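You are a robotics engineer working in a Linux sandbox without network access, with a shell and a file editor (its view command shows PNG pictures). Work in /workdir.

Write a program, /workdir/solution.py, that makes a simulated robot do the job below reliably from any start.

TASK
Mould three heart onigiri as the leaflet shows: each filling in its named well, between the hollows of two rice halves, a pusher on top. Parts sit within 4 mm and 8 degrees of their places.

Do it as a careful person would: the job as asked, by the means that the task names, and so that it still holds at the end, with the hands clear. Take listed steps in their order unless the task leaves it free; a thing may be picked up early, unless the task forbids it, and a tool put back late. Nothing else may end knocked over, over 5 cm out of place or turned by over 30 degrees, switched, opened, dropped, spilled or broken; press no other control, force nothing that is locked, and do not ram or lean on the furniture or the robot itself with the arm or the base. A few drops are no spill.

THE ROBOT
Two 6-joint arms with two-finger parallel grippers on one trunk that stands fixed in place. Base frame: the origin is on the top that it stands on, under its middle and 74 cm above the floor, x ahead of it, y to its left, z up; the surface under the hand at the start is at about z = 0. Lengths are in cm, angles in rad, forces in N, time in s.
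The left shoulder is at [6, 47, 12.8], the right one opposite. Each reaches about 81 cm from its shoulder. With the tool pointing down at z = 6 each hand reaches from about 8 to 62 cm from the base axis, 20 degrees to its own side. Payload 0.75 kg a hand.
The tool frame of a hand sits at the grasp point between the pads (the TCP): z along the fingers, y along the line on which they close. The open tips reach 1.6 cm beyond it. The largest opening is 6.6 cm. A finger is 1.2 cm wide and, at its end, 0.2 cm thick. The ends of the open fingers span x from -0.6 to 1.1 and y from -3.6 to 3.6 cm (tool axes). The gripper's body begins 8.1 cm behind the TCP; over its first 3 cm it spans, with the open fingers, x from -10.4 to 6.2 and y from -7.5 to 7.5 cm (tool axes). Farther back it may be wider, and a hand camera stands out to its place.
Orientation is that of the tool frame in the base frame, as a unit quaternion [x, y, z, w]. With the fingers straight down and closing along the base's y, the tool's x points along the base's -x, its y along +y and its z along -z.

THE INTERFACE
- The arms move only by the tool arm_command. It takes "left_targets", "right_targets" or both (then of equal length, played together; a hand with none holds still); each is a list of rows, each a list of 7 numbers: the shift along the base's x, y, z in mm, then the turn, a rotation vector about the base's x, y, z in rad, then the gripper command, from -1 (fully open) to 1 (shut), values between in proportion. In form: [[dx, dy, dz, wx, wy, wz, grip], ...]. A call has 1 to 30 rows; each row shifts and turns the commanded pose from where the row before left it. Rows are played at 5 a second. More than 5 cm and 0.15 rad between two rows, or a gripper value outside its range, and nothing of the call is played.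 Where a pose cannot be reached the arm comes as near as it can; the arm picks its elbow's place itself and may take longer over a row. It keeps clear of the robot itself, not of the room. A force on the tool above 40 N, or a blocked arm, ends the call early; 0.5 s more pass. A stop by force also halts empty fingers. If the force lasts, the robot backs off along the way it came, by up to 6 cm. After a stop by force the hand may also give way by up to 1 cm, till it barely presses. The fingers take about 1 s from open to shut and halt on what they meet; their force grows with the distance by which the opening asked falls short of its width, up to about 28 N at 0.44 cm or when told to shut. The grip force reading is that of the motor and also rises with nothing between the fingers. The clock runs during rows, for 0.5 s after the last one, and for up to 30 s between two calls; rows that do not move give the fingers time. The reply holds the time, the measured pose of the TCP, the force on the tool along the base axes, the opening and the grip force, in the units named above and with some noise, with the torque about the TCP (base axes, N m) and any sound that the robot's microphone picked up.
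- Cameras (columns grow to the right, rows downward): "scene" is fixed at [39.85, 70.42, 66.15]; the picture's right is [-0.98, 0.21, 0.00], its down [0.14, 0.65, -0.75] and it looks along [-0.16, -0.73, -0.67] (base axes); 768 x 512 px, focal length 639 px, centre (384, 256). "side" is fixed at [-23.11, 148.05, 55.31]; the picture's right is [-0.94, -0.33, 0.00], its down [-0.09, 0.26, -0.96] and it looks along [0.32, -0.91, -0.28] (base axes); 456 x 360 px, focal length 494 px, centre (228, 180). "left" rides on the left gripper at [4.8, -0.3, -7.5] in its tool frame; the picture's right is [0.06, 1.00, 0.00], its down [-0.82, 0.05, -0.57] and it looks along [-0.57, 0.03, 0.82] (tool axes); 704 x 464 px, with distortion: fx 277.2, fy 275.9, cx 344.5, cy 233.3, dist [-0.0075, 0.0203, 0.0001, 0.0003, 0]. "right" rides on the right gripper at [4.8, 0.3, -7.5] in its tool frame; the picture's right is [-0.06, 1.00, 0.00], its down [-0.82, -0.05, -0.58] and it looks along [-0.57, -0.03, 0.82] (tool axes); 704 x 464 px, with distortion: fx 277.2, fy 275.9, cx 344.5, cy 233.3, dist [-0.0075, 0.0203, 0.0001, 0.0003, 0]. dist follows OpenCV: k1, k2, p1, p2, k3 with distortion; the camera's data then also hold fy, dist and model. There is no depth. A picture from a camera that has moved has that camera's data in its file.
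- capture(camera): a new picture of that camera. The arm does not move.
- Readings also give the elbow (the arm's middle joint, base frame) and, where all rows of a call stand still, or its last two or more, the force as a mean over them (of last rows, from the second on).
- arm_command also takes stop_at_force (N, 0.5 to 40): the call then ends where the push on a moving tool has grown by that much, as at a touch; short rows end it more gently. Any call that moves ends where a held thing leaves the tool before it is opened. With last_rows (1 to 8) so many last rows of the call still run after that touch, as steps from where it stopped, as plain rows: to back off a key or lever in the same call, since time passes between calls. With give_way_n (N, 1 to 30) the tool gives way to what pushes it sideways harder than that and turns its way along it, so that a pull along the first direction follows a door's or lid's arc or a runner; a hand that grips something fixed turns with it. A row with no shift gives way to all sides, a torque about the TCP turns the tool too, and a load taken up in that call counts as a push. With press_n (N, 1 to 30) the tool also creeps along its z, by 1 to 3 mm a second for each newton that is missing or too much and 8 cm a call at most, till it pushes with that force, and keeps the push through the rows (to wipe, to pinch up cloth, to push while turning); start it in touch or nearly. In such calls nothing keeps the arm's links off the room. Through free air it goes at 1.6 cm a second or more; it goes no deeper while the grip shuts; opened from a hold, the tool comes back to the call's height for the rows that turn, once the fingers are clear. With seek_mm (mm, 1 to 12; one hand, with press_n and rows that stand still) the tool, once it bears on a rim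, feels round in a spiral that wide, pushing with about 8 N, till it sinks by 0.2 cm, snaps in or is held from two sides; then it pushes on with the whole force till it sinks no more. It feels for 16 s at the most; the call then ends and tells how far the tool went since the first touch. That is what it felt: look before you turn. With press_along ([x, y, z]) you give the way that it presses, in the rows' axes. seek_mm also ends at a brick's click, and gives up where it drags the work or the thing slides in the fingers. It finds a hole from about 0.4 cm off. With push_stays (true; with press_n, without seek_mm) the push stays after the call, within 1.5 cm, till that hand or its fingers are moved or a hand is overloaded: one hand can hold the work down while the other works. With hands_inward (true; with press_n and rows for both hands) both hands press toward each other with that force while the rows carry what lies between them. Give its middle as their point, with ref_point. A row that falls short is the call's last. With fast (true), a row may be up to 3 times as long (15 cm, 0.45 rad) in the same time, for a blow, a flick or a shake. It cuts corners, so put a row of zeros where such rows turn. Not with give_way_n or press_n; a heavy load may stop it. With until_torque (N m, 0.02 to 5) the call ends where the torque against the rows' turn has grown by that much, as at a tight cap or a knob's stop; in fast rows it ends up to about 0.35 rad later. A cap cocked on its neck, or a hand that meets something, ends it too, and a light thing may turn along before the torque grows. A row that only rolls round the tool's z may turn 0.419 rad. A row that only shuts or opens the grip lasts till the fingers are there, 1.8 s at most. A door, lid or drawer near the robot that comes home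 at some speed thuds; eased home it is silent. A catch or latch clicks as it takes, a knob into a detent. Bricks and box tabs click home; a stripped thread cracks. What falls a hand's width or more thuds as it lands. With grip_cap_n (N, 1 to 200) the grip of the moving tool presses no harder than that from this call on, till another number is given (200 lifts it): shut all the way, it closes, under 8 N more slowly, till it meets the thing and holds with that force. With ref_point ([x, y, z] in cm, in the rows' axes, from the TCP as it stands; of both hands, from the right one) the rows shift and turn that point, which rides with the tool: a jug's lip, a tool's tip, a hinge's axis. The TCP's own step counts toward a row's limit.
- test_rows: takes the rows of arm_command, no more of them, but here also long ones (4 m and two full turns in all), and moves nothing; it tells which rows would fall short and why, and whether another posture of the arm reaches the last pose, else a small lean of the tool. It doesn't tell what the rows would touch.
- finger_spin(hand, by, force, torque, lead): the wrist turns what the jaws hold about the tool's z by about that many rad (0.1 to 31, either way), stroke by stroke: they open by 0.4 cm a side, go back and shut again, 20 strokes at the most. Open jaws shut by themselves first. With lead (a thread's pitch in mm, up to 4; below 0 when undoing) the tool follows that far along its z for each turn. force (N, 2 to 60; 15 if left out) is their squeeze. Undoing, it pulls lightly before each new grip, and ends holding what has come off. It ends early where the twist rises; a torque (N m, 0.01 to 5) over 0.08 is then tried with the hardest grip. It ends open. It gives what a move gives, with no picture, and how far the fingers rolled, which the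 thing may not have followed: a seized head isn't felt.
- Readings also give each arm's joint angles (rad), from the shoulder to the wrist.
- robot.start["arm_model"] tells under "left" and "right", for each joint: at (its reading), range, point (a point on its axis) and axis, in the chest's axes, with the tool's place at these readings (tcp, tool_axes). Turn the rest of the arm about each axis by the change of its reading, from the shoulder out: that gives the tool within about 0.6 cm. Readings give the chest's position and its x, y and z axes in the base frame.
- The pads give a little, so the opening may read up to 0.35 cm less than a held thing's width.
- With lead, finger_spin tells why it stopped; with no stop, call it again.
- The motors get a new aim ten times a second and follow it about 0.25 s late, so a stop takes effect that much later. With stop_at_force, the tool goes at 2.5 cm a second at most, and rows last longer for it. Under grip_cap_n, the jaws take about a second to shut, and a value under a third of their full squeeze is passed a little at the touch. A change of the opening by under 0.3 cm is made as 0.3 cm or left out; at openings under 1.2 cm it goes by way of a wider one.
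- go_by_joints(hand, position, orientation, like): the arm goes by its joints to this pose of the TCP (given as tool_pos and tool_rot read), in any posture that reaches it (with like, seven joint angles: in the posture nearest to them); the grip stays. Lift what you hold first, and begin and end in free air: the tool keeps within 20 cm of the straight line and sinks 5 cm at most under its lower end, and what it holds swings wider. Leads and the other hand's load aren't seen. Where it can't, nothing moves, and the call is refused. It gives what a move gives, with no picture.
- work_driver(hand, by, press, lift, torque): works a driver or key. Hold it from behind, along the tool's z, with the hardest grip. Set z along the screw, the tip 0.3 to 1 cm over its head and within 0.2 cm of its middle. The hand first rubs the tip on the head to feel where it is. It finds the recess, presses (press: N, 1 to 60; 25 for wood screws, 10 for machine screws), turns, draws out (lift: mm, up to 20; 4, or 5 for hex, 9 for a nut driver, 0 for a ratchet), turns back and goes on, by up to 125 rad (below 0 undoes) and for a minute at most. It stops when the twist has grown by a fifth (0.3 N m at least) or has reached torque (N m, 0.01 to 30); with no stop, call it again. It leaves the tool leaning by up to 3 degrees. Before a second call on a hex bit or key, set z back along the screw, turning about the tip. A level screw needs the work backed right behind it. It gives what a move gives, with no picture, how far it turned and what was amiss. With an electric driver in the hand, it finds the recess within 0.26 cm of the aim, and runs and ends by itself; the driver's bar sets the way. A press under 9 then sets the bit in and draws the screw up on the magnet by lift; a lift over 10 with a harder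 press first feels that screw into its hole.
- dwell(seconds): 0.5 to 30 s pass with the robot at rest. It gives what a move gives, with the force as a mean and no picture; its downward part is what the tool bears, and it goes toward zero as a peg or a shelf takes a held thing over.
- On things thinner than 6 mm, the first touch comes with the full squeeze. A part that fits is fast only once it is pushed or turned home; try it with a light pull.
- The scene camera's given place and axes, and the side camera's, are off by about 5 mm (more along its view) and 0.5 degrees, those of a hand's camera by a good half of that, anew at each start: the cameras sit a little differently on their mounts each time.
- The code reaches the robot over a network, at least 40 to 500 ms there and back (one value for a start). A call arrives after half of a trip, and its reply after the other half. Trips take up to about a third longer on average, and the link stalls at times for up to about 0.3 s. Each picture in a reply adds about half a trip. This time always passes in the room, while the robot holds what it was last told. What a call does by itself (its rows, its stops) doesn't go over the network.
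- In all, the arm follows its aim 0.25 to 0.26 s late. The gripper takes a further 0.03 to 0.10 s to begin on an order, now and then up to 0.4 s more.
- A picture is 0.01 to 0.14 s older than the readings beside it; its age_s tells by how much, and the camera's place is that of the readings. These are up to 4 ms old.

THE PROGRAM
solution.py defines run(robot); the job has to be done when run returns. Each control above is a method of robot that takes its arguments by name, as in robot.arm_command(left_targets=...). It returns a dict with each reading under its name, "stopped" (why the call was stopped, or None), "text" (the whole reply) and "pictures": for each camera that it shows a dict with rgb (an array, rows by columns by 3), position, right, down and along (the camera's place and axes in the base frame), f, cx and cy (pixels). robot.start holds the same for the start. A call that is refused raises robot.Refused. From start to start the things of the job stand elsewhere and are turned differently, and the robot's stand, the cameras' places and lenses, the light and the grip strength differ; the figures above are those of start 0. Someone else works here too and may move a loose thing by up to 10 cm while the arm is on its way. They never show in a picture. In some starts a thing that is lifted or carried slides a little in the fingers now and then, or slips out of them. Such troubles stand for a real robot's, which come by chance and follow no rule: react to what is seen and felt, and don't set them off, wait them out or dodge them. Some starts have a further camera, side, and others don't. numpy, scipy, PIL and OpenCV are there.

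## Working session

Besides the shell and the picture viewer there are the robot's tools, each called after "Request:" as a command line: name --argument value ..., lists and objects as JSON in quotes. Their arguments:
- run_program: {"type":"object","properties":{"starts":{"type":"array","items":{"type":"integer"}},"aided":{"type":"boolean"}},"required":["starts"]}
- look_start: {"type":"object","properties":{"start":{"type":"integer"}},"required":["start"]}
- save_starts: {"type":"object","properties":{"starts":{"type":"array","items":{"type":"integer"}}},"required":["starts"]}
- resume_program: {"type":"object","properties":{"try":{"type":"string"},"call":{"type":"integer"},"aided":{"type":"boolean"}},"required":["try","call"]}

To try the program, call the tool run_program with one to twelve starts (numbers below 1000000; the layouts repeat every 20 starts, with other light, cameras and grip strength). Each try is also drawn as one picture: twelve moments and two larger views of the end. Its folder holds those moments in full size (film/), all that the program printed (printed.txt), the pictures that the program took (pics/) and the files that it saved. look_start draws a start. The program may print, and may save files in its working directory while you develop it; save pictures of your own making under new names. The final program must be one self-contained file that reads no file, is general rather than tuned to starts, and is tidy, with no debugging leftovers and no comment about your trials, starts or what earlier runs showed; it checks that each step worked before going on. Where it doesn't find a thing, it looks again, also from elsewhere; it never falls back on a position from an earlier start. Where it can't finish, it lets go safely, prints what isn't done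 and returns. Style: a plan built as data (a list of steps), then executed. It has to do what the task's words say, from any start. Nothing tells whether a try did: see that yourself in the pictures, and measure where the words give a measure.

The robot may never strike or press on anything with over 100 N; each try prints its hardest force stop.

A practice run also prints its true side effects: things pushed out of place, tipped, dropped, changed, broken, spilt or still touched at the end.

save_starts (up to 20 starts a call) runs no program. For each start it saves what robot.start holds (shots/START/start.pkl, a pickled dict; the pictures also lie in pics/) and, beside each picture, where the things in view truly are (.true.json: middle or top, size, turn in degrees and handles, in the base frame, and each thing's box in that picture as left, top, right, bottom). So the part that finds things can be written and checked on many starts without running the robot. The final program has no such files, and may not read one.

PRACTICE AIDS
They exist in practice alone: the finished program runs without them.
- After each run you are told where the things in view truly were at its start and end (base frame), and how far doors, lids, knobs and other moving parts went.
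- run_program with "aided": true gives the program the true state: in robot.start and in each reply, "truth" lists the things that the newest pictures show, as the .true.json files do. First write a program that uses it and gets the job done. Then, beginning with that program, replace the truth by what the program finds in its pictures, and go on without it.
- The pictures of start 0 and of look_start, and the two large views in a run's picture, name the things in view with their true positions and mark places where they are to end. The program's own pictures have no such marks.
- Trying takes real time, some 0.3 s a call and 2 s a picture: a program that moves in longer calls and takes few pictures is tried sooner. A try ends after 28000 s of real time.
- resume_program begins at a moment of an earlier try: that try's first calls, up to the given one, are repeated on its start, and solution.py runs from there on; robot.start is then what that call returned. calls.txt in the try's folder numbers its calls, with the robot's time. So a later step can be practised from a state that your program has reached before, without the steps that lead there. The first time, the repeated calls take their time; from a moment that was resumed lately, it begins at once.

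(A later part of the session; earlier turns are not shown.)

```bash
cd /workdir && ls && cat build.sh && wc -l src/*.py && cat src/f_arm.py
```

```text
arm0.py
build.sh
core.py
dev.py
fing.py
geo.py
kin.py
mfit.py
mont.py
old6
pics
runs
shots
solution.py
src
start0
tmp
#!/bin/bash
# build.sh [tail-file]: core.py = sources; with a tail file also solution.py = sources + debug + tail
cd /workdir; cat src/[a-y]_*.py > core.py
if [ -n "$1" ]; then cat core.py src/z_debug.py "$1" > solution.py; fi
   96 src/a_geometry.py
  111 src/b_shapes.py
  298 src/c_vision.py
   63 src/d_chain.py
   91 src/e_hand.py
  226 src/f_arm.py
   76 src/g_belief.py
  409 src/h_job.py
   82 src/z_debug.py
 1452 total


# ---------------------------------------------------------------- one arm

class Trouble(Exception):
    """A move or a check did not go as it should."""


SAG = np.array([0, 0.021, 0.011, 0, 0, 0])
PLAY = np.array([0.005, 0.039, 0.016, 0.004, 0.006, 0.006])
SCATTER = np.array([0.0017, 0.003, 0.003, 0.003, 0.003, 0.003])
TOLERANCE = np.array([0.06, 0.06, 0.11, deg(1.2), deg(1.2), deg(1.0)])
JOINT_ERRORS = deg([0.7, 0.7, 0.5, 2.2, 2.0, 3.0])
BASE_ERRORS = np.r_[0.5, 0.3, 0.2, deg([0.5, 0.4, 0.2])]
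HAND_ERRORS = np.r_[0.1, 0.1, 0.2, deg([0.3, 0.3, 0.3])]
PASSING_ERRORS = np.r_[0.06, 0.06, 0.05, deg([0.25, 0.25, 0.2])]


def glide(start, goal, spin=0.0):
    """Poses from start to goal that turn about the vertical by spin on the way."""
    step = gap(frame(goal[:3, 3], turn(-Z * spin) @ goal[:3, :3]), start)
    count = int(max(length(step[:3]) / 3.5, (length(step[3:]) + abs(spin)) / 0.125)) + 1
    return [moved(moved(start, step * k / count), np.r_[0, 0, 0, Z * spin * k / count])
            for k in range(1, count + 1)]


class Lag:
    """A Kalman filter on each joint's sag and play, by which it comes to rest off its aim."""

    def __init__(self):
        self.terms = np.c_[SAG, PLAY / 2]
        self.variance = np.array([np.diag([0.01, 0.001 + 0.07 * play]) ** 2 for play in PLAY])

    def expected(self, way):
        return self.terms[:, 0] - way * self.terms[:, 1]

    def learn(self, lag, way, driven, travel):
        self.variance[:, 0, 0] += (0.02 * travel) ** 2 + 0.0012 ** 2
        slope = np.c_[np.ones(6), -way] * driven[:, None]
        spread = np.einsum("jab,jb->ja", self.variance, slope)
        gain = spread / ((slope * spread).sum(1) + SCATTER ** 2)[:, None]
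        self.terms += gain * (lag - self.expected(way))[:, None]
        self.variance -= gain[:, :, None] * spread[:, None]


class Error:
    """Six numbers by which an arm differs from its model."""

    def __init__(self, belief, spread):
        self.value = np.zeros(6)
        belief.loosen(self, spread)

    def shift(self, step):
        self.value = self.value + step


class Arm:
    """Steers one arm joint by joint, so that each joint's sag and play can be made up for.

    `posture` is what the motors read and `aim` what they were last told. The tool truly lies
    elsewhere, by errors in the joints, the base and the hand, and one that passes with the
    posture; the pictures tell them.
    """

    def __init__(self, robot, side, belief):
        self.robot, self.side, self.belief = robot, side, belief
        start = robot.start
        axes = Rotation.from_matrix(np.array(start["chest axes"]).T).as_matrix()
        self.chain = Chain(start["arm_model"][side], frame(start["chest position"], axes))
        self.posture, self.aim = self.chain.home, self.chain.home - SAG
        self.lag, self.way, self.last_seen = Lag(), np.zeros(6), self.posture
        self.joints, self.base, self.hand, self.passing = (
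            Error(belief, spread)
            for spread in (JOINT_ERRORS, BASE_ERRORS, HAND_ERRORS, PASSING_ERRORS))
        self.nominal_mount = inverse(self.chain.tool) @ camera_pose(start["pictures"][side])
        self.mount, self.mount_support = self.nominal_mount, 0.0
        self.grip, self.opening = -1.0, start[side + "_grip_width"]
        self.outward = np.sign(self.chain.shoulder[1])

    def ends(self):
        """What the errors add before and after the chain of joints."""
        foot = frame(self.chain.points[0])
        return (moved(foot, self.base.value) @ inverse(foot),
                moved(frame(), self.hand.value + self.passing.value))

    @property
    def tool(self):
        base, hand = self.ends()
        return base @ self.chain.pose(self.posture + self.joints.value) @ hand

    def error_slopes(self):
        """How the tool moves with each of the errors."""
        tool, base = self.tool, np.eye(6)
        base[:3, 3:] = np.cross(np.eye(3), tool[:3, 3] - self.chain.points[0]).T
        hand = np.kron(np.eye(2), tool[:3, :3])
        return {self.joints: self.chain.jacobian(self.posture + self.joints.value),
                self.base: base, self.hand: hand, self.passing: hand}

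    def chain_end(self, pose):
        base, hand = self.ends()
        return inverse(base) @ pose @ inverse(hand)

    def posture_for(self, pose):
        return self.chain.solve(self.chain_end(pose)) - self.joints.value

    def within_reach(self, pose):
        """The pose, drawn level towards the shoulder as far as the arm's reach needs."""
        wrist = apply(self.chain_end(pose), self.chain.wrist_in_tool) - self.chain.shoulder
        excess = length(wrist[:2]) - np.sqrt(max(STRETCH ** 2 - wrist[2] ** 2, 0))
        return frame(-unit(wrist * [1, 1, 0]) * max(excess, 0)) @ pose

    def strain(self, pose, things):
        """0 for an easy pose, rising as reach, joint range or room run out, infinite beyond."""
        posture = self.posture_for(pose)
        reserves = np.array([(STRETCH + 0.4 - self.chain.stretch(self.chain_end(pose))) / 5.5,
                             (self.chain.slack(posture) - 0.06) / 0.32,
                             (posture[4] - 0.25) / 0.35, (room_around(pose, things) - 1) / 2])
        return np.inf if reserves.min() < 0 else 4 * np.sum(np.maximum(1 - reserves, 0) ** 2)

    def send(self, aims, **options):
        """Plays the postures as rows and takes the readings."""
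        rows = []
        for aim in aims:
            size = gap(self.chain.pose(aim), self.chain.pose(self.aim))
            count = int(max(length(size[:3]) / 4.7, length(size[3:]) / 0.143)) + 1
            poses = [self.chain.pose(q) for q in np.linspace(self.aim, aim, count + 1)]
            rows += [[*(gap(b, a) * [10, 10, 10, 1, 1, 1]).tolist(), self.grip]
                     for a, b in zip(poses, poses[1:])]
            self.aim = aim
        for first in range(0, len(rows), 30):
            options[self.side + "_targets"] = rows[first:first + 30]
            reply = self.robot.arm_command(**options)
            self.opening = reply[self.side + "_grip_width"]
            self.posture = np.array(reply[self.side + "_joint angles"])[JOINTS]
            if reply["stopped"]:
                self.aim, self.lag, self.way = self.posture, Lag(), np.zeros(6)
                raise Trouble(f"the {self.side} arm stopped: {reply['stopped']}")

    def follow(self, postures):
        """Moves through the postures, each joint led by its sag and half its play."""
        before, reached, aims = self.posture, self.posture, [self.aim]
        for posture in postures:
            moving = abs(posture - reached) > 0.0007
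            self.way = np.where(moving, np.sign(posture - reached), self.way)
            reached = np.where(moving, posture, reached)
            aims.append(np.where(moving, posture - self.lag.expected(self.way), aims[-1]))
        self.send(aims[1:] + aims[-1:])
        travel = length(self.posture - before)
        self.lag.learn(self.posture - self.aim, self.way, reached != before, travel)

    def error(self, goal):
        """How far the tool is from a pose, in tolerances."""
        return abs(gap(goal, self.tool) / TOLERANCE).max()

    def settle(self, goal, tries=1):
        """Brings the tool to a pose nearby; shoulder and elbow rest where the others will do."""
        for _ in range(tries):
            if self.error(goal) < 1:
                return
            error = gap(goal, self.tool) / TOLERANCE
            jacobian = self.chain.jacobian(self.posture) / TOLERANCE[:, None]
            posture = self.posture_for(goal)
            for used in ([1, 0, 0, 1, 1, 1], [1, 1, 0, 1, 1, 1]):
                step = np.linalg.lstsq(jacobian * used, error, rcond=None)[0]
                if abs(error).max() < 8 and abs(jacobian @ step - error).max() < 0.7:
                    posture = self.posture + step * used
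                    break
            if self.chain.slack(posture) < 0.02 or abs(posture - self.posture).max() > 1:
                raise Trouble(f"the {self.side} arm is at the end of its range")
            count = int(length(gap(goal, self.tool)[:3]) / 1.2) + 1
            self.follow(np.linspace(self.posture, posture, count + 1)[1:])

    def routes(self, goal, height):
        """Ways up to that height, across and down, which turn the hand at different places."""
        start = self.tool
        up, over = (raised(pose, max(height - pose[2, 3], 0)) for pose in (start, goal))
        by_joints = ((self.posture_for(over) - self.posture) * self.chain.axes[:, 2])[[0, 5]].sum()
        spin = by_joints + wrapped(heading_of(goal) - heading_of(start) - by_joints)
        hub = np.array([30, 24 * self.outward, max(up[2, 3], over[2, 3])])
        for place in (None, up[:3, 3], over[:3, 3], hub):
            first, last = (pose if place is None else frame(place, pose[:3, :3])
                           for pose in (up, over))
            route = (glide(start, up) + glide(up, first) + glide(first, last, spin)
                     + glide(last, over) + glide(over, goal))
            yield [self.within_reach(pose) for pose in route]

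    def travel(self, goal, height, things):
        """Goes to a far pose by the easiest route; what the hand holds stays level."""
        best, least, start = None, np.inf, self.tool
        for route in self.routes(goal, height):
            postures = np.array([self.posture] + [self.posture_for(pose) for pose in route])
            if len(route) / 30 < least and abs(np.diff(postures, axis=0)).max() < 0.6:
                away = [pose for pose in route if length(gap(pose, start)[:2]) > 2
                        or length(gap(pose, start)[3:]) > 0.1] or route[-1:]
                cost = len(route) / 30 + max(self.strain(pose, things) for pose in away)
                if cost < least:
                    best, least = postures, cost
        if best is None:
            raise Trouble(f"the {self.side} arm has no free way")
        self.follow(best[1:][np.r_[abs(np.diff(best[:-1], axis=0)).max(1) > 1e-4, True]])

    def set_opening(self, opening):
        grip = float(np.clip(1 - 2 * opening / WIDE_OPEN, -1, 1))
        if grip != self.grip:
            self.grip = grip
            self.send([self.aim] * 2)

    def squeeze(self, force):
        self.grip = 1.0
        self.send([self.aim] * 4, grip_cap_n=force)

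    def view_of(self, picture):
        """The picture as a view; the open fingers in it tell how the camera sits on the hand."""
        self.posture = self.chain.solve(camera_pose(picture) @ inverse(self.nominal_mount))
        kept = np.exp(-0.05 - 2 * length(self.posture - self.last_seen))
        self.belief.loosen(self.passing, PASSING_ERRORS * np.sqrt(1 - kept ** 2), kept)
        self.passing.value, self.last_seen = kept * self.passing.value, self.posture
        if self.grip == -1 and self.mount_support < 0.9 and self.tool[2, 3] > 15:
            view = View(picture, self.tool, self.nominal_mount, self.opening)
            support = view.find_mount()
            if support > self.mount_support + 0.05:
                self.mount, self.mount_support = view.mount, support
        return View(picture, self.tool, self.mount, self.opening)

    def look(self):
        return self.view_of(self.robot.capture(camera=self.side)["pictures"][self.side])
```

```bash
cd /workdir && cat src/h_job.py
```

```text
# ---------------------------------------------------------------- the job

Step = namedtuple("Step", "part well side seat")
Grasp = namedtuple("Grasp", "part pose width heading")

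UPPER_SEAT = WELL_FLOOR + RICE_HEIGHT
PLAN = ([Step("lower half", well, "left", WELL_FLOOR) for well in WELLS]
        + [Step(well, well, "right", UPPER_SEAT - HOLLOW_DEPTH) for well in WELLS]
        + [Step("upper half", well, "left", UPPER_SEAT) for well in WELLS]
        + [Step("pusher", well, "right", UPPER_SEAT + RICE_HEIGHT) for well in WELLS])

SOUGHT = {"left": [RICE], "right": [PUSHER, *FILLINGS.values()]}
STATIONS = [(32, 4), (34, 20), (34, 36), (24, 28), (42, 28), (34, 48), (24, 10), (42, 10), (32, -6)]
NEWLY_FOUND = np.array([1.5, 1.5, 0.1, 0, 0, 0.2])
NUDGED = np.array([0.15, 0.15, 0, 0, 0, 0.04])
ASTRAY = np.array([0, 0, 0.25, 0, 0, 0])
SEATING = np.array([0.2, 0.2, 0.3, 0.08, 0.08, 0.05])
SLIDES = lattice((-0.9, 0.9, 61), (0, 0, 1), (-0.6, 0.9, 51))
TILTS = deg(np.arange(5, 41, 5))
SEEN, SIGHT_RANGE, ATTEMPTS = 0.48, 45, 7
SEATED, ASKEW, ABSENT = "seated", "askew", "absent"


def name_of(view, thing):
    """Tells the halves apart by the shade of the hollow, and the fillings by their colour."""
    if thing.shape is RICE:
        hollow = view.mean("pale", thing, circle(0.7)[0] + Z * RICE_HEIGHT)
        around = view.mean("pale", thing, 0.72 * heart()[0] + Z * RICE_HEIGHT)
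        return "lower half" if hollow < 0.91 * around else "upper half"
    if thing.shape.kind == "filling":
        return max(FILLINGS, key=lambda name: view.mean(name, thing, circle(0.4)[0] + Z))
    return thing.shape.kind


def rice_seating(view, well, seat):
    """Judges a half by how pale its top should look, and by whether the well's wall is bare."""
    def paleness(points):
        pixels = view.pixels(apply(well, points))
        return sample(view.cues["white"], pixels)[sample(view.clear, pixels) > 1]

    top = np.vstack([share * heart()[0] for share in (0.6, 0.7, 0.8)]) + Z * (seat + 1.5)
    wall = heart(MOUTH - 0.1, Z * RIM)[0]
    behind = view.pixels(apply(well, heart(0.3, Z * (seat + 1.4))[0]))
    wall = paleness(wall[depth_inside(behind, view.pixels(apply(well, wall))) < 0])
    lip = paleness(heart(MOUTH, Z * RIM)[0])
    view = view.through(apply(well, heart(MOUTH - 0.1, Z * RIM)[0]))
    top = paleness(top)
    if min(len(top), len(lip)) < 20:
        raise Trouble("the well is not in view")
    pink, level = np.percentile(lip, 25), np.median(top)
    if np.sum(wall - pink > 0.3) > 5:
        return ASKEW
    if level - pink < (0.08 if seat == WELL_FLOOR else 0.3):
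        return ABSENT
    return SEATED if np.mean(abs(top - level) < 0.22) > 0.65 else ASKEW


def filling_seating(view, well, seat, name):
    """Judges a filling by where its colour stands out from the rice."""
    part = Thing(name, FILLINGS[name], raised(well, seat))
    view = view.through(apply(well, heart(MOUTH, Z * RIM)[0]))
    view.search(part, [], 2, 0)
    view.fit([part], [part.pose], np.diag(np.r_[np.zeros(6), SEATING]) ** 2, [])
    own, around = (sample(view.rgb, view.pixels(apply(part.pose, ring))).mean(0)
                   for ring in (circle(0.4)[0] + Z * 1.3, circle(1.25)[0] + Z * 0.8))
    if (own - around) @ HUES[name] < 0.17 * around.mean():
        return ABSENT
    return SEATED if length((part.at - well[:3, 3])[:2]) < 0.7 else ASKEW


def pusher_seating(view, well, seat):
    """Judges a pusher by its outline; the like outline of bare rice lies much deeper."""
    part = Thing("pusher", PUSHER, raised(well, seat))
    view.fit([part], [part.pose], np.diag(np.r_[np.zeros(6), SEATING]) ** 2, [])
    miss = gap(part.pose, raised(well, seat))
    if miss[2] < -0.6:
        return ABSENT
    level = max(length(miss[:2]), miss[2]) < 0.4 and length(miss[3:]) < deg(8)
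    return SEATED if level and part.support > 0.7 else ASKEW


class Hold:
    """A part between the fingers: where it came from, and how it lies in the tool frame."""

    def __init__(self, arm, view, part):
        self.arm, self.part, self.width, self.origin = arm, part, arm.opening, part.pose
        points, self.normals = view.trace(part)
        self.points = apply(inverse(view.tool), points)
        self.pose = self.gripped = inverse(view.tool) @ part.pose

    def tool_for(self, pose):
        return pose @ inverse(self.pose)

    def check(self, view):
        """Makes sure that the part is still held, and follows it where it has slid."""
        if abs(self.arm.opening - self.width) > 0.5:
            raise Trouble(f"the {self.part} has slipped out")
        slides = SLIDES @ view.tool[:3, :3].T
        scores = view.sharpness(apply(view.tool, self.points), self.normals, slides)
        costs = (0.04 * (length(slides) > 0.01) + 0.4 * length(slides[:, :2])
                 + np.maximum(0.3 * slides[:, 2], -0.05 * slides[:, 2]))
        self.pose = frame(SLIDES[np.argmax(scores - costs)]) @ self.gripped
        self.part.pose = view.tool @ self.pose


class Job:
    def __init__(self, robot, plan):
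        self.robot, self.steps, self.belief = robot, list(plan), Belief()
        self.arms = {side: Arm(robot, side, self.belief) for side in SOUGHT}
        self.mould, self.loose, self.seated, self.hold = None, [], [], None
        self.troubled = False

    def obstacles(self, *but):
        things = list(self.loose)
        if self.mould:
            things += [self.mould] + [Thing(part.name, part.shape, self.mould.pose @ part.pose)
                                      for part in self.seated]
        return [thing for thing in things if thing not in but]

    def forget(self, thing):
        self.belief.forget(thing)
        if thing is self.mould:
            self.mould = None
        else:
            self.loose.remove(thing)

    def learn(self, arm, view):
        """Learns from the known things that should be in view; returns those that are missing."""
        held = [self.hold.part] if self.hold else []
        solids, expected = view.solids(self.obstacles() + held), []
        for thing in self.obstacles():
            if thing is self.mould or thing in self.loose and thing.shape in SOUGHT[arm.side]:
                view.outline(thing, solids)
                near = length(thing.at - view.camera[:3, 3]) < SIGHT_RANGE
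                if near and thing.shown > (0.12 if thing is self.mould else 0.3):
                    expected.append(thing)
        found = self.belief.learn(arm, view, expected, self.obstacles(*expected) + held, SEEN)
        return [thing for thing in expected if thing not in found]

    def sight(self, arm, wanted):
        """Takes a picture to correct what is known, and makes sure that a thing is still there."""
        view = arm.look()
        if self.hold:
            self.hold.check(view)
        if wanted in self.learn(arm, view):
            self.forget(wanted)
            raise Trouble(f"the {wanted} is not where it was")
        return view

    def discover(self, arm, view, shape):
        """Adds the things of that shape which the picture shows and which are not yet known."""
        floor, radius, needed = (0, 6, 0.5) if shape is MOULD else (TRAY_FLOOR, shape.radius, 0.88)
        for x, y, _ in view.spots(shape, self.obstacles()):
            thing = Thing(shape.kind, shape, upright(x, y, floor, 0))
            view.search(thing, self.obstacles(), radius, np.pi)
            view.outline(thing, view.solids(self.obstacles()))
            thing.name = name_of(view, thing)
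            if (thing.shown < needed or length(thing.at - view.camera[:3, 3]) > SIGHT_RANGE
                    or FILLINGS.get(thing.name, shape) is not shape):
                continue
            spread = NEWLY_FOUND + ASTRAY * self.troubled
            self.belief.loosen(thing, spread * [1, 1, floor > 0, 1, 1, 1])
            if not self.belief.learn(arm, view, [thing], self.obstacles(), needed):
                self.belief.forget(thing)
            elif shape is MOULD:
                self.mould = thing
                return
            else:
                thing.name = name_of(view, thing)
                self.loose.append(thing)

    def take_stock(self, arm, view):
        for thing in self.learn(arm, view):
            if thing.shown > 0.6:
                self.forget(thing)
        if not self.mould:
            self.discover(arm, view, MOULD)
        for shape in SOUGHT[arm.side] if self.mould else ():
            self.discover(arm, view, shape)

    def travel(self, arm, goal, *but):
        top = max([RIM] + [part.at[2] + part.shape.height for part in self.seated])
        below = -(arm.tool[2, :3] @ self.hold.pose[:3, 3]) if self.hold else TIP[2]
        arm.travel(goal, top + below + 2, self.obstacles(*but))

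    def park(self, arm):
        self.travel(arm, frame((25, 42 * arm.outward, 18), pointing(np.pi, 0)))

    def overlook(self, arm, x, y, z):
        """Brings the hand's camera straight over a place."""
        axes = pointing(-arm.outward * np.pi / 2, deg(30))
        self.travel(arm, arm.within_reach(frame((x, y, z), axes)))

    def lacks(self, step):
        """Whether fewer parts of the step's sort are known than the steps to come will use."""
        return (sum(thing.name == step.part for thing in self.loose)
                < sum(later.part == step.part for later in self.steps))

    def survey(self, arm, step):
        """Looks over the table from one station after the other, until nothing is lacking."""
        for count, (x, y) in enumerate(STATIONS, start=1):
            self.overlook(arm, x, y * arm.outward, 24)
            self.take_stock(arm, arm.look())
            if count > 1 and self.mould and not self.lacks(step):
                break
        if not self.mould:
            raise Trouble("the mould is not to be found")

    def well(self, step, height=0.0, spin=0.0):
        return self.mould.pose @ upright(*WELLS[step.well][:2], height, spin)

    def picking_cost(self, arm, part, pose):
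        """How hard it is to take a part with this grip, and the hand's roll there."""
        others, tool = self.obstacles(part), part.pose @ pose
        beside = distance_to(others, apply(tool, fingers(HANDLING[part.shape.kind].opening)))
        return arm.strain(tool, others) + 10 * max(0.8 - beside, 0), arm.posture_for(tool)[5]

    def placing_cost(self, arm, step, pose, opening):
        """How hard it is to put a part into its well with this grip, and the hand's roll there."""
        release = release_height(pose, opening, step.seat)
        tools = [self.well(step, height) @ pose for height in (release, RIM + 1.5)]
        strain = max(arm.strain(tool, self.obstacles()) for tool in tools)
        return strain + 4 * (release - step.seat), arm.posture_for(tools[0])[5]

    def choose(self, arm, step):
        """The part and the grip that are easiest both on the tray and at the well."""
        best, least = None, np.inf
        parts = [thing for thing in self.loose if thing.name == step.part]
        if not parts:
            raise Trouble(f"no {step.part} is to be found")
        pinches, tips, _, _, release = HANDLING[parts[0].shape.kind]
        same = np.eye(len(pinches), dtype=bool) | (step.part in FILLINGS)
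        for tilt in TILTS:
            poses = [grip_pose(pinch, tilt, tips) for pinch in pinches]
            placing = np.array([self.placing_cost(arm, step, pose, pinch.width + release)
                                for pinch, pose in zip(pinches, poses)])
            placing[:, 0] += np.array([pinch.cost for pinch in pinches]) + (tilt / 0.35) ** 2
            for part in parts if placing[:, 0].min() < least else ():
                picking = np.array([self.picking_cost(arm, part, pose) for pose in poses])
                rolls = abs(picking[:, 1:] - placing[:, 1])
                costs = np.where(same, picking[:, :1] + placing[:, 0] + rolls / 3, np.inf)
                i, k = np.unravel_index(costs.argmin(), costs.shape)
                if costs[i, k] < least:
                    best = Grasp(part, poses[i], pinches[i].width, pinches[k].heading)
                    least = costs[i, k]
        if best is None:
            raise Trouble(f"no grip brings the {step.part} to the {step.well} well")
        return best

    def home_in(self, arm, goal, thing, tolerance):
        """Moves and looks in turn until the tool is seen to be at a goal that follows a thing."""
        for _ in range(4):
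            arm.settle(goal(), 3)
            self.sight(arm, thing)
            if arm.error(goal()) < tolerance:
                return
        if arm.error(goal()) > 2.5 * tolerance:
            raise Trouble(f"the {arm.side} hand does not come to its place at the {thing}")

    def pick(self, arm, grasp):
        part, pose, handling = grasp.part, grasp.pose, HANDLING[grasp.part.shape.kind]

        def goal(up=0.0):
            return raised(part.pose @ pose, up)

        arm.set_opening(handling.opening)
        self.travel(arm, goal(8), part)
        self.sight(arm, part)
        arm.settle(goal(2.2))
        view = self.sight(arm, part)
        if part.name in FILLINGS:
            spin = upright(0, 0, 0, view.best_spin(part))
            part.pose, pose = part.pose @ spin, inverse(spin) @ pose
            self.belief.loosen(part, NUDGED)
            self.learn(arm, view)
        arm.settle(goal(1.2))
        self.home_in(arm, goal, part, 2)
        arm.squeeze(handling.force)
        if abs(arm.opening - grasp.width) > 0.5:
            raise Trouble(f"the fingers did not get the {part}")
        across = arm.tool[:3, 1] * [1, 1, 0]
        part.shift(np.r_[across * (across @ (arm.tool - goal())[:3, 3]), 0, 0, 0])
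        self.belief.loosen(part, NUDGED)
        self.hold = Hold(arm, self.sight(arm, part), part)
        self.forget(part)
        arm.settle(raised(arm.tool, 2.5))
        self.hold.check(arm.look())

    def place(self, arm, step, heading):
        hold, mould = self.hold, self.mould
        opening = hold.width + HANDLING[hold.part.shape.kind].release
        spin = heading - heading_of(inverse(hold.pose)) if step.part in FILLINGS else 0

        def goal(height):
            return hold.tool_for(self.well(step, height, spin))

        over, ahead = goal(RIM + 5), arc(*[heading_of(goal(0))] * 2, 1)[0]
        vantages = {back: arm.within_reach(frame(-back * ahead) @ over) for back in (5, 2.5, 0)}
        back = min(vantages, key=lambda k: arm.strain(vantages[k], self.obstacles()) - 0.8 * k)
        self.travel(arm, vantages[back])
        self.belief.loosen(mould, NUDGED / 2)
        self.sight(arm, mould)
        arm.settle(arm.within_reach(goal(RIM + 2)))
        self.sight(arm, mould)
        self.home_in(arm, lambda: goal(RIM + 0.55), mould, 1.6)
        release = release_height(inverse(hold.pose), opening, step.seat)
        if release < RIM - 1.5:
            arm.settle(goal(release + 0.8), 2)
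        self.home_in(arm, lambda: goal(release), mould, 1.8)
        arm.set_opening(opening)
        self.hold = None
        arm.settle(arm.within_reach(raised(arm.tool, RIM + 4 - release)))
        arm.set_opening(WIDE_OPEN)

    def seating(self, arm, step):
        """Looks whether the step's part is in its well as it should be."""
        view = self.sight(arm, self.mould)
        if step.part in FILLINGS:
            return filling_seating(view, self.well(step), step.seat, step.part)
        judge = pusher_seating if step.part == "pusher" else rice_seating
        return judge(view, self.well(step), step.seat)

    def put_back(self, arm):
        """Sets the held part down where it came from."""
        hold = self.hold
        if arm.tool[2, 3] < 12:
            arm.settle(arm.within_reach(raised(arm.tool, 3)))
        self.travel(arm, hold.tool_for(raised(hold.origin, 4)))
        view = arm.look()
        hold.check(view)
        self.learn(arm, view)
        for height in (1, 0.15):
            arm.settle(hold.tool_for(raised(hold.origin, height)), 2)

    def let_go(self, arm):
        """Leaves the hand empty, open and above everything."""
        try:
            if self.hold and abs(arm.opening - self.hold.width) < 0.5:
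                self.put_back(arm)
        except Trouble as trouble:
            print(trouble)
        self.hold = None
        if arm.grip == 1 and arm.opening > 0.8:
            arm.set_opening(arm.opening + 0.45)
        arm.settle(arm.within_reach(raised(arm.tool, max(12 - arm.tool[2, 3], 0))))
        arm.set_opening(WIDE_OPEN)

    def perform(self, step):
        """Carries out one step, starting anew after any trouble; returns how the part lies."""
        arm, fetched = self.arms[step.side], False
        for attempt in range(ATTEMPTS):
            try:
                if attempt:
                    self.let_go(arm)
                if fetched:
                    if not self.mould:
                        self.survey(arm, step)
                    self.overlook(arm, *self.well(step)[:2, 3] + (0, 1.5 * arm.outward), 12.5)
                    seating = self.seating(arm, step)
                    if seating != ABSENT:
                        return seating
                    fetched = False
                if attempt or not self.mould or self.lacks(step):
                    self.survey(arm, step)
                grasp = self.choose(arm, step)
                self.pick(arm, grasp)
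                fetched = True
                self.place(arm, step, grasp.heading)
                if self.seating(arm, step) == SEATED:
                    return SEATED
                print(f"the {step.part} in the {step.well} well needs a second look")
            except Trouble as trouble:
                print(trouble)
                self.troubled = True
        return ABSENT

    def withdraw(self, arm):
        for _ in range(2):
            try:
                self.let_go(arm)
                return self.park(arm)
            except Trouble as trouble:
                print(trouble)

    def carry_out(self):
        for arm in self.arms.values():
            arm.view_of(self.robot.start["pictures"][arm.side])
        working = self.arms["right"]
        while self.steps:
            step = self.steps[0]
            if step.side != working.side:
                self.withdraw(working)
                working = self.arms[step.side]
            seating = self.perform(step)
            if seating != SEATED:
                print(f"the {step.part} is {seating} in the {step.well} well")
                break
            place = frame(WELLS[step.well] + Z * step.seat)
            self.seated.append(Thing(step.part, SHAPES[step.part], place))
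            self.steps.pop(0)
        self.withdraw(working)
        for step in self.steps:
            print(f"not done: {step.part} into the {step.well} well")


def run(robot):
    Job(robot, PLAN).carry_out()
```

```bash
cd /workdir && cat src/a_geometry.py src/b_shapes.py src/d_chain.py src/e_hand.py src/g_belief.py
```

```text
"""Mould three heart onigiri: lower rice halves, fillings, upper rice halves, pushers.

Lengths are in cm and angles in rad unless a name says degrees. Poses are 4 x 4 matrices.
"""
from collections import namedtuple
from copy import copy

import cv2
import numpy as np
from scipy.spatial.transform import Rotation

X, Y, Z = np.eye(3)
deg = np.radians


# ---------------------------------------------------------------- geometry

def frame(origin=(0, 0, 0), axes=None):
    pose = np.eye(4)
    pose[:3, 3] = origin
    if axes is not None:
        pose[:3, :3] = axes
    return pose


def turn(vector):
    return cv2.Rodrigues(np.asarray(vector, float))[0]


def upright(x, y, z, yaw):
    return frame((x, y, z), turn(Z * yaw))


def inverse(pose):
    return frame(-pose[:3, 3] @ pose[:3, :3], pose[:3, :3].T)


def apply(pose, points):
    return np.asarray(points) @ pose[:3, :3].T + pose[:3, 3]


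def gap(goal, pose):
    """The shift and the rotation vector, in base axes, that take pose to goal."""
    spin = Rotation.from_matrix(goal[:3, :3] @ pose[:3, :3].T).as_rotvec()
    return np.r_[goal[:3, 3] - pose[:3, 3], spin]


def moved(pose, step):
    return frame(pose[:3, 3] + step[:3], turn(step[3:]) @ pose[:3, :3])


def raised(pose, height):
    return frame(Z * height) @ pose


def yaw_of(pose):
    return np.arctan2(pose[1, 0] - pose[0, 1], pose[0, 0] + pose[1, 1])


def tilt_of(pose):
    return np.arccos(np.clip(pose[2, 2], -1, 1))


def length(vectors):
    return np.linalg.norm(vectors, axis=-1)


def unit(vectors):
    return vectors / np.maximum(length(vectors), 1e-9)[..., None]


def angle_about(axis, start, end):
    start, end = start - axis * (axis @ start), end - axis * (axis @ end)
    return np.arctan2(axis @ np.cross(start, end), start @ end)


def angle_between(a, b):
    return np.arccos(np.clip(unit(a) @ unit(b), -1, 1))


def wrapped(angle):
    return (angle + np.pi) % (2 * np.pi) - np.pi


def lattice(*spans):
    ticks = [np.linspace(low, high, count) for low, high, count in spans]
    return np.stack(np.meshgrid(*ticks), -1).reshape(-1, 3)


def depth_inside(hull_of, points):
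    """How far each 2D point lies inside the convex hull of others; below 0 outside."""
    hull = cv2.convexHull(np.float32(hull_of))[:, 0]
    sides = unit(np.roll(hull, -1, axis=0) - hull)
    inward = np.c_[-sides[:, 1], sides[:, 0]]
    return (points @ inward.T - (hull * inward).sum(1)).min(1)


# ---------------------------------------------------------------- the things and their shapes

def arc(start, end, count):
    angles = start + (end - start) * (np.arange(count) + 0.5) / count
    return np.c_[np.cos(angles), np.sin(angles), np.zeros(count)]


def circle(radius, y=0.0, count=36):
    normals = arc(0, 2 * np.pi, count)
    return normals * radius + Y * y, normals


def rounded_box(width, depth, radius):
    points, normals = [], []
    for k in range(4):
        a, b = (width / 2, depth / 2) if k % 2 == 0 else (depth / 2, width / 2)
        side = X * a + Y * np.linspace(radius - b, b - radius, int(3 * b))[:, None]
        corner = arc(0, np.pi / 2, 5)
        quarter = turn(Z * k * np.pi / 2)
        points.append(np.vstack([side, [a - radius, b - radius, 0] + radius * corner]) @ quarter.T)
        normals.append(np.vstack([np.tile(X, (len(side), 1)), corner]) @ quarter.T)
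    return np.vstack(points), np.vstack(normals)


LOBE, LOBE_RADIUS = np.array([1.25, 0.96, 0]), 1.44
POINT, POINT_RADIUS = np.array([0, -2.1, 0]), 0.3
FLANK = (np.arctan2(*(LOBE - POINT)[1::-1]) - np.pi / 2
         - np.arcsin((LOBE_RADIUS - POINT_RADIUS) / length(LOBE - POINT)))


def heart(grow=0.0, centre=(0, 0, 0)):
    """Points and outward normals of the heart, its lobes towards +y, grown all round."""
    big, small = LOBE_RADIUS + grow, POINT_RADIUS + grow
    point, flank = arc(-np.pi / 2, FLANK, 2), arc(FLANK, FLANK, 13)
    lobe = arc(FLANK, np.pi - np.arccos(LOBE[0] / big) - 0.1, 18)
    straight = np.linspace(POINT + small * flank[0], LOBE + big * flank[0], len(flank))
    points = np.vstack([POINT + small * point, straight, LOBE + big * lobe])
    normals = np.vstack([point, flank, lobe])
    mirror = np.array([-1, 1, 1])
    return (np.vstack([points, points[::-1] * mirror]) + centre,
            np.vstack([normals, normals[::-1] * mirror]))


class Contour:
    """An outline swept through rings of (growth, height), with the cue that shows its edge."""

    def __init__(self, outline, rings, cue=None, roughness=0.02):
        points, self.normals = outline
        self.rings = np.array([points + grow * self.normals + Z * z for grow, z in rings])
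        self.cue, self.roughness = cue, roughness


Shape = namedtuple("Shape", "kind contours radius height")


def lump(cue, radius, flare):
    """A filling; its radius, and how that grows with height, are Fourier series of the angle."""
    angles = np.linspace(0, 2 * np.pi, 48, endpoint=False)
    waves = np.array([wave(k * angles) for k in range(5) for wave in (np.cos, np.sin)])
    waves = np.delete(waves, 1, axis=0).T
    points = (waves @ radius)[:, None] * np.c_[waves[:, 1:3], 0 * angles]
    normals = unit(np.cross(np.roll(points, -1, axis=0) - np.roll(points, 1, axis=0), Z))
    rings = [(grow + (z - 0.8) * (waves[:, :3] @ flare)[:, None], z)
             for grow, z in [(-0.23, 0.15), (0, 0.5), (0, 0.9), (-0.13, 1.25), (-0.4, 1.5)]]
    return Shape("filling", [Contour((points, normals), rings, cue, 0.06)], 0.85, 1.6)


TRAY_FLOOR, TRAY_RIM, WELL_FLOOR, RIM = 0.4, 1.3, 1.0, 5.1
RICE_HEIGHT, HOLLOW_DEPTH = 1.6, 0.8
LIP, MOUTH = 0.43, 0.3
WELLS = {name: np.array([7.39 * k, 0.745, 0])
         for k, name in enumerate(("plum", "salmon", "kelp"), start=-1)}

MOULD = Shape("mould",
              [Contour(rounded_box(23.16, 10.35, 1.4), [(0, 0), (0, WELL_FLOOR)], "pink")]
              + [Contour(heart(LIP, at), [(0, RIM)], "lip") for at in WELLS.values()]
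              + [Contour(heart(MOUTH, at), [(0, RIM)], "mouth") for at in WELLS.values()]
              + [Contour(heart(LIP, at), [(0.1, WELL_FLOOR), (0.05, RIM)]) for at in WELLS.values()],
              11.0, RIM)
RICE = Shape("rice", [Contour(heart(), [(0, 0.2), (0, 1.33)], "pale", 0.05)], 2.4, RICE_HEIGHT)
PUSHER = Shape("pusher", [Contour(heart(0.01), [(0, 0.05), (0, 0.46)], "pale"),
                          Contour(circle(1.17, 0.04), [(0, 2.45), (0, 3.42)], "pale"),
                          Contour(circle(0.75), [(0, 0.4), (0, 2.4)])], 2.4, 3.6)
FILLINGS = {
    "plum": lump("plum", [0.8, -0.1, -0.07, -0.01, -0.1, 0.06, -0.05, 0, -0.02], [-0.09, 0.1, 0]),
    "salmon": lump("salmon", [0.83, 0.04, 0, 0.02, 0.04, -0.02, 0, 0, -0.04], [0.17, 0.11, 0.3]),
    "kelp": lump("kelp", [0.81, 0.02, -0.07, 0.03, 0.02, 0.03, -0.02, 0, 0.03], [0, -0.05, 0.16])}
SHAPES = {"lower half": RICE, "upper half": RICE, "pusher": PUSHER, **FILLINGS}


class Thing:
    """Something on the table; the origin of its pose lies under its middle.

    `shown` is the share of its outline that was in view when it was last looked for, and
    `support` the share of that at which the picture had an edge.
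    """

    def __init__(self, name, shape, pose):
        self.name, self.shape, self.pose = name, shape, pose
        self.shown, self.support = 0.0, 0.0

    def __str__(self):
        return self.name

    @property
    def at(self):
        return self.pose[:3, 3]

    def shift(self, step):
        self.pose = moved(self.pose, step)


# ---------------------------------------------------------------- kinematics

JOINTS = [0, 1, 3, 4, 5, 6]


class Chain:
    """The six joints of one arm: base, shoulder, elbow, forearm roll, wrist bend, hand roll."""

    def __init__(self, model, chest):
        self.home = np.array(model["at"])[JOINTS]
        self.limits = np.array(model["range"])[JOINTS].T
        self.points = apply(chest, np.array(model["point"])[JOINTS])
        self.axes = unit(np.array(model["axis"])[JOINTS]) @ chest[:3, :3].T
        axes = Rotation.from_matrix(np.array(model["tool_axes"]).T).as_matrix()
        self.tool = chest @ frame(model["tcp"], axes)
        self.shoulder, self.elbow, self.wrist = self.points[[1, 2, 4]]
        self.wrist_in_tool = apply(inverse(self.tool), self.wrist)

    def links(self, posture):
        pose, poses = np.eye(4), []
        for axis, point, angle in zip(self.axes, self.points, posture - self.home):
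            spin = turn(axis * angle)
            pose = pose @ frame(point - spin @ point, spin)
            poses.append(pose)
        return poses

    def pose(self, posture):
        return self.links(posture)[-1] @ self.tool

    def jacobian(self, posture):
        links = self.links(posture)
        axes = np.array([link[:3, :3] @ axis for link, axis in zip(links, self.axes)])
        points = np.array([apply(link, point) for link, point in zip(links, self.points)])
        return np.c_[np.cross(axes, (links[-1] @ self.tool)[:3, 3] - points), axes].T

    def stretch(self, pose):
        """The wrist's distance from the shoulder with the tool at this pose."""
        return length(apply(pose, self.wrist_in_tool) - self.shoulder)

    def solve(self, pose):
        """The posture for a tool pose, with the elbow up and the wrist bent down."""
        base, shoulder, elbow, roll, bend, hand = self.axes
        upper, fore = self.shoulder - self.elbow, self.wrist - self.elbow
        reach, wanted = self.wrist - self.shoulder, apply(pose, self.wrist_in_tool) - self.shoulder
        cosine = (upper @ upper + fore @ fore - wanted @ wanted) / (2 * length(upper) * length(fore))
        inner = angle_about(elbow, upper, fore)
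        steps = [angle_about(base, reach, wanted), 0, np.arccos(np.clip(cosine, -1, 1))]
        steps[2] = np.sign(inner) * steps[2] - inner
        steps[1] = angle_about(shoulder, turn(elbow * steps[2]) @ fore - upper,
                               turn(-base * steps[0]) @ wanted)
        arm = turn(base * steps[0]) @ turn(shoulder * steps[1]) @ turn(elbow * steps[2])
        rest = arm.T @ pose[:3, :3] @ self.tool[:3, :3].T
        steps.append(angle_about(roll, hand, rest @ hand))
        rest = turn(-roll * steps[3]) @ rest
        steps.append(angle_about(bend, hand, rest @ hand))
        steps.append(angle_about(hand, bend, turn(-bend * steps[4]) @ rest @ bend))
        return wrapped(self.home + steps)

    def slack(self, posture):
        """How far the nearest joint is from the end of its range."""
        return min((posture - self.limits[0]).min(), (self.limits[1] - posture).min())


# ---------------------------------------------------------------- the hand, its grips and its room

HAND_BODY = np.vstack([lattice((-10.4, 6.2, 8), (-3, 3, 3), (-12, -8.1, 2)),
                       lattice((-4, 3, 3), (-7.5, 7.5, 7), (-11, -8.1, 2)),
                       lattice((-2.5, 2, 2), (-6, 6, 5), (-6, -4, 2)),
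                       lattice((-3.5, 3.5, 2), (-3.5, 3.5, 2), (-23, -14, 3))])
TIP, PAD = np.array([-0.22, 0, 1.8]), np.array([0.2, 0, 1.55])
WIDE_OPEN, STRETCH = 6.6, 58.5
LEAFLET_FOOT, LEAFLET_LEAN, LEAFLET_SPAN = 50.0, 0.56, (-29, 25)
POLE = np.array([0, 2])


def fingers(opening):
    """Points along the outer edges of both fingers, in the tool frame."""
    up = np.linspace(0, 3.6, 25)
    return np.vstack([np.c_[x, sign * (opening / 2 + 0.17 + 0.47 * up), TIP[2] - up]
                      for sign in (-1, 1) for x in (-0.22 - 0.38 * up, 0.83 + 0.19 * up)])


def pointing(heading, tilt):
    """Tool axes with the camera towards the heading and the tips leaning that way."""
    return turn(Z * heading) @ turn(-Y * tilt) @ np.diag([1.0, -1.0, -1.0])


def heading_of(pose):
    return np.arctan2(-pose[0, 1], pose[1, 1]) + np.pi


def distance_to(things, points):
    """How near any of the points comes to any of the things."""
    nearest = np.inf
    for thing in things:
        local = apply(inverse(thing.pose), points)
        if thing.shape is MOULD:
            aside = length(np.maximum(abs(local - WELLS["salmon"])[:, :2] - (10.7, 3.1), 0))
        else:
            aside = np.maximum(length(local[:, :2]) - 1.2 * thing.shape.radius, 0)
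        above = np.maximum(local[:, 2] - thing.shape.height, 0)
        nearest = min(nearest, np.hypot(aside, above).min())
    return nearest


def room_around(pose, things):
    """The free space round the hand's body: to the trays, leaflet, camera pole and things."""
    points = apply(pose, HAND_BODY)
    x, y, z = points.T
    leaflet = np.maximum((LEAFLET_FOOT + LEAFLET_LEAN * z - x) / np.hypot(1, LEAFLET_LEAN),
                         np.maximum(LEAFLET_SPAN[0] - y, y - LEAFLET_SPAN[1]) + 1.5)
    return min(z.min() - TRAY_RIM, leaflet.min(), length(points[:, :2] - POLE).min() - 7,
               distance_to(things, points))


Pinch = namedtuple("Pinch", "centre heading width cost")
Handling = namedtuple("Handling", "pinches tips opening force release")


def heart_pinches():
    normal = arc(FLANK, FLANK, 1)[0]
    half = LOBE[0] * normal[0]
    centre = LOBE * [-1, 1, 1] + half * normal
    flanks = [Pinch(centre * [sign, 1, 1], sign * FLANK + side, 2 * (half + LOBE_RADIUS), 0)
              for sign in (1, -1) for side in (np.pi / 2, -np.pi / 2)]
    return flanks + [Pinch(np.zeros(3), heading, 4.7, 2) for heading in (0, np.pi)]


def round_pinches(width):
    return [Pinch(np.zeros(3), deg(heading), width, 0) for heading in range(0, 360, 15)]


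HANDLING = {"rice": Handling(heart_pinches(), 0.9, WIDE_OPEN, 4, 0.7),
            "filling": Handling(round_pinches(1.7), 0.6, 3.6, 3, 0.45),
            "pusher": Handling(round_pinches(2.35), 1.9, 4.6, 10, 0.7)}


def grip_pose(pinch, tilt, tips):
    """The tool's pose in the frame of the part that it pinches with its tips at that height."""
    axes = pointing(pinch.heading, tilt)
    x, y, _ = pinch.centre - axes @ PAD
    return frame((x, y, tips - axes[2] @ TIP), axes)


def release_height(grip, opening, seat):
    """How low a held part gets over its seat in a well before the fingers near the mould."""
    points = apply(grip, fingers(opening))
    wall, outward = heart(MOUTH - 0.22)
    nearest = length(points[:, None, :2] - wall[:, :2]).argmin(1)
    inside = ((wall[nearest] - points) * outward[nearest]).sum(1) > 0
    floor = np.where(inside, WELL_FLOOR + RICE_HEIGHT, RIM)
    return max(seat + 0.1, (floor + 0.2 - points[:, 2]).max())


# ---------------------------------------------------------------- what is known, and how surely

MISFIT = np.r_[0.03, 0.03, 0.05, deg([0.2, 0.2, 0.3])]


class Belief:
    """One Kalman filter on the arms' errors and the things' poses, six numbers for each."""

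    def __init__(self):
        self.entries, self.covariance = [], np.zeros((0, 0))

    def rows(self, entry):
        first = 6 * self.entries.index(entry)
        return slice(first, first + 6)

    def loosen(self, entry, spread, kept=1.0):
        """Makes an entry less sure by that spread, and keeps that share of its former doubt."""
        if entry not in self.entries:
            self.entries.append(entry)
            self.covariance = np.pad(self.covariance, (0, 6))
        rows = self.rows(entry)
        self.covariance[rows] *= kept
        self.covariance[:, rows] *= kept
        self.covariance[rows, rows] += np.diag(spread) ** 2

    def forget(self, entry):
        keep = np.delete(np.arange(len(self.covariance)), self.rows(entry))
        self.covariance = self.covariance[np.ix_(keep, keep)]
        self.entries.remove(entry)

    def slopes(self, arm, things):
        """How the poses of the tool and of the things follow from the entries."""
        slopes = np.zeros((1 + len(things), 6, len(self.covariance)))
        for error, block in arm.error_slopes().items():
            slopes[0, :, self.rows(error)] = block
        for k, thing in enumerate(things, start=1):
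            slopes[k, :, self.rows(thing)] = np.eye(6)
        return slopes

    def doubt(self, arm, thing):
        """The spread of a thing's place and of its turn, as seen from the hand."""
        hand, own = self.slopes(arm, [thing])
        relative = own - hand
        relative[:3] -= np.cross(hand[3:].T, thing.at - arm.tool[:3, 3]).T
        spread = np.sqrt(np.diag(relative @ self.covariance @ relative.T))
        return length(spread[:3]), spread[5]

    def learn(self, arm, view, things, others, needed):
        """Learns from the things that a picture shows as expected, and returns them."""
        starts = {thing: copy(thing) for thing in things}
        for thing, start in starts.items():
            place, yaw = self.doubt(arm, thing)
            if place > 0.01 * length(thing.at - view.camera[:3, 3]):
                view.search(start, [other for other in things + others if other is not thing],
                            min(2.5 * place, 3), min(2.5 * yaw, 0.3))
        while things:
            view.tool, fitted = arm.tool, [copy(starts[thing]) for thing in things]
            slopes = np.vstack(self.slopes(arm, things))
            shared = self.covariance @ slopes.T
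            misfit = np.diag(np.r_[np.zeros(6), np.tile(MISFIT, len(things))]) ** 2
            pull, stiffness = view.fit(fitted, [thing.pose for thing in things],
                                       slopes @ shared + misfit, others)
            for thing, result in zip(things, fitted):
                thing.support = result.support
            worst = min(things, key=lambda thing: thing.support)
            if worst.support >= needed:
                for entry, step in zip(self.entries, (shared @ pull).reshape(-1, 6)):
                    entry.shift(step)
                self.covariance -= shared @ stiffness @ shared.T
                self.covariance = (self.covariance + self.covariance.T) / 2
                break
            things = [thing for thing in things if thing is not worst]
        view.tool = arm.tool
        return things
```

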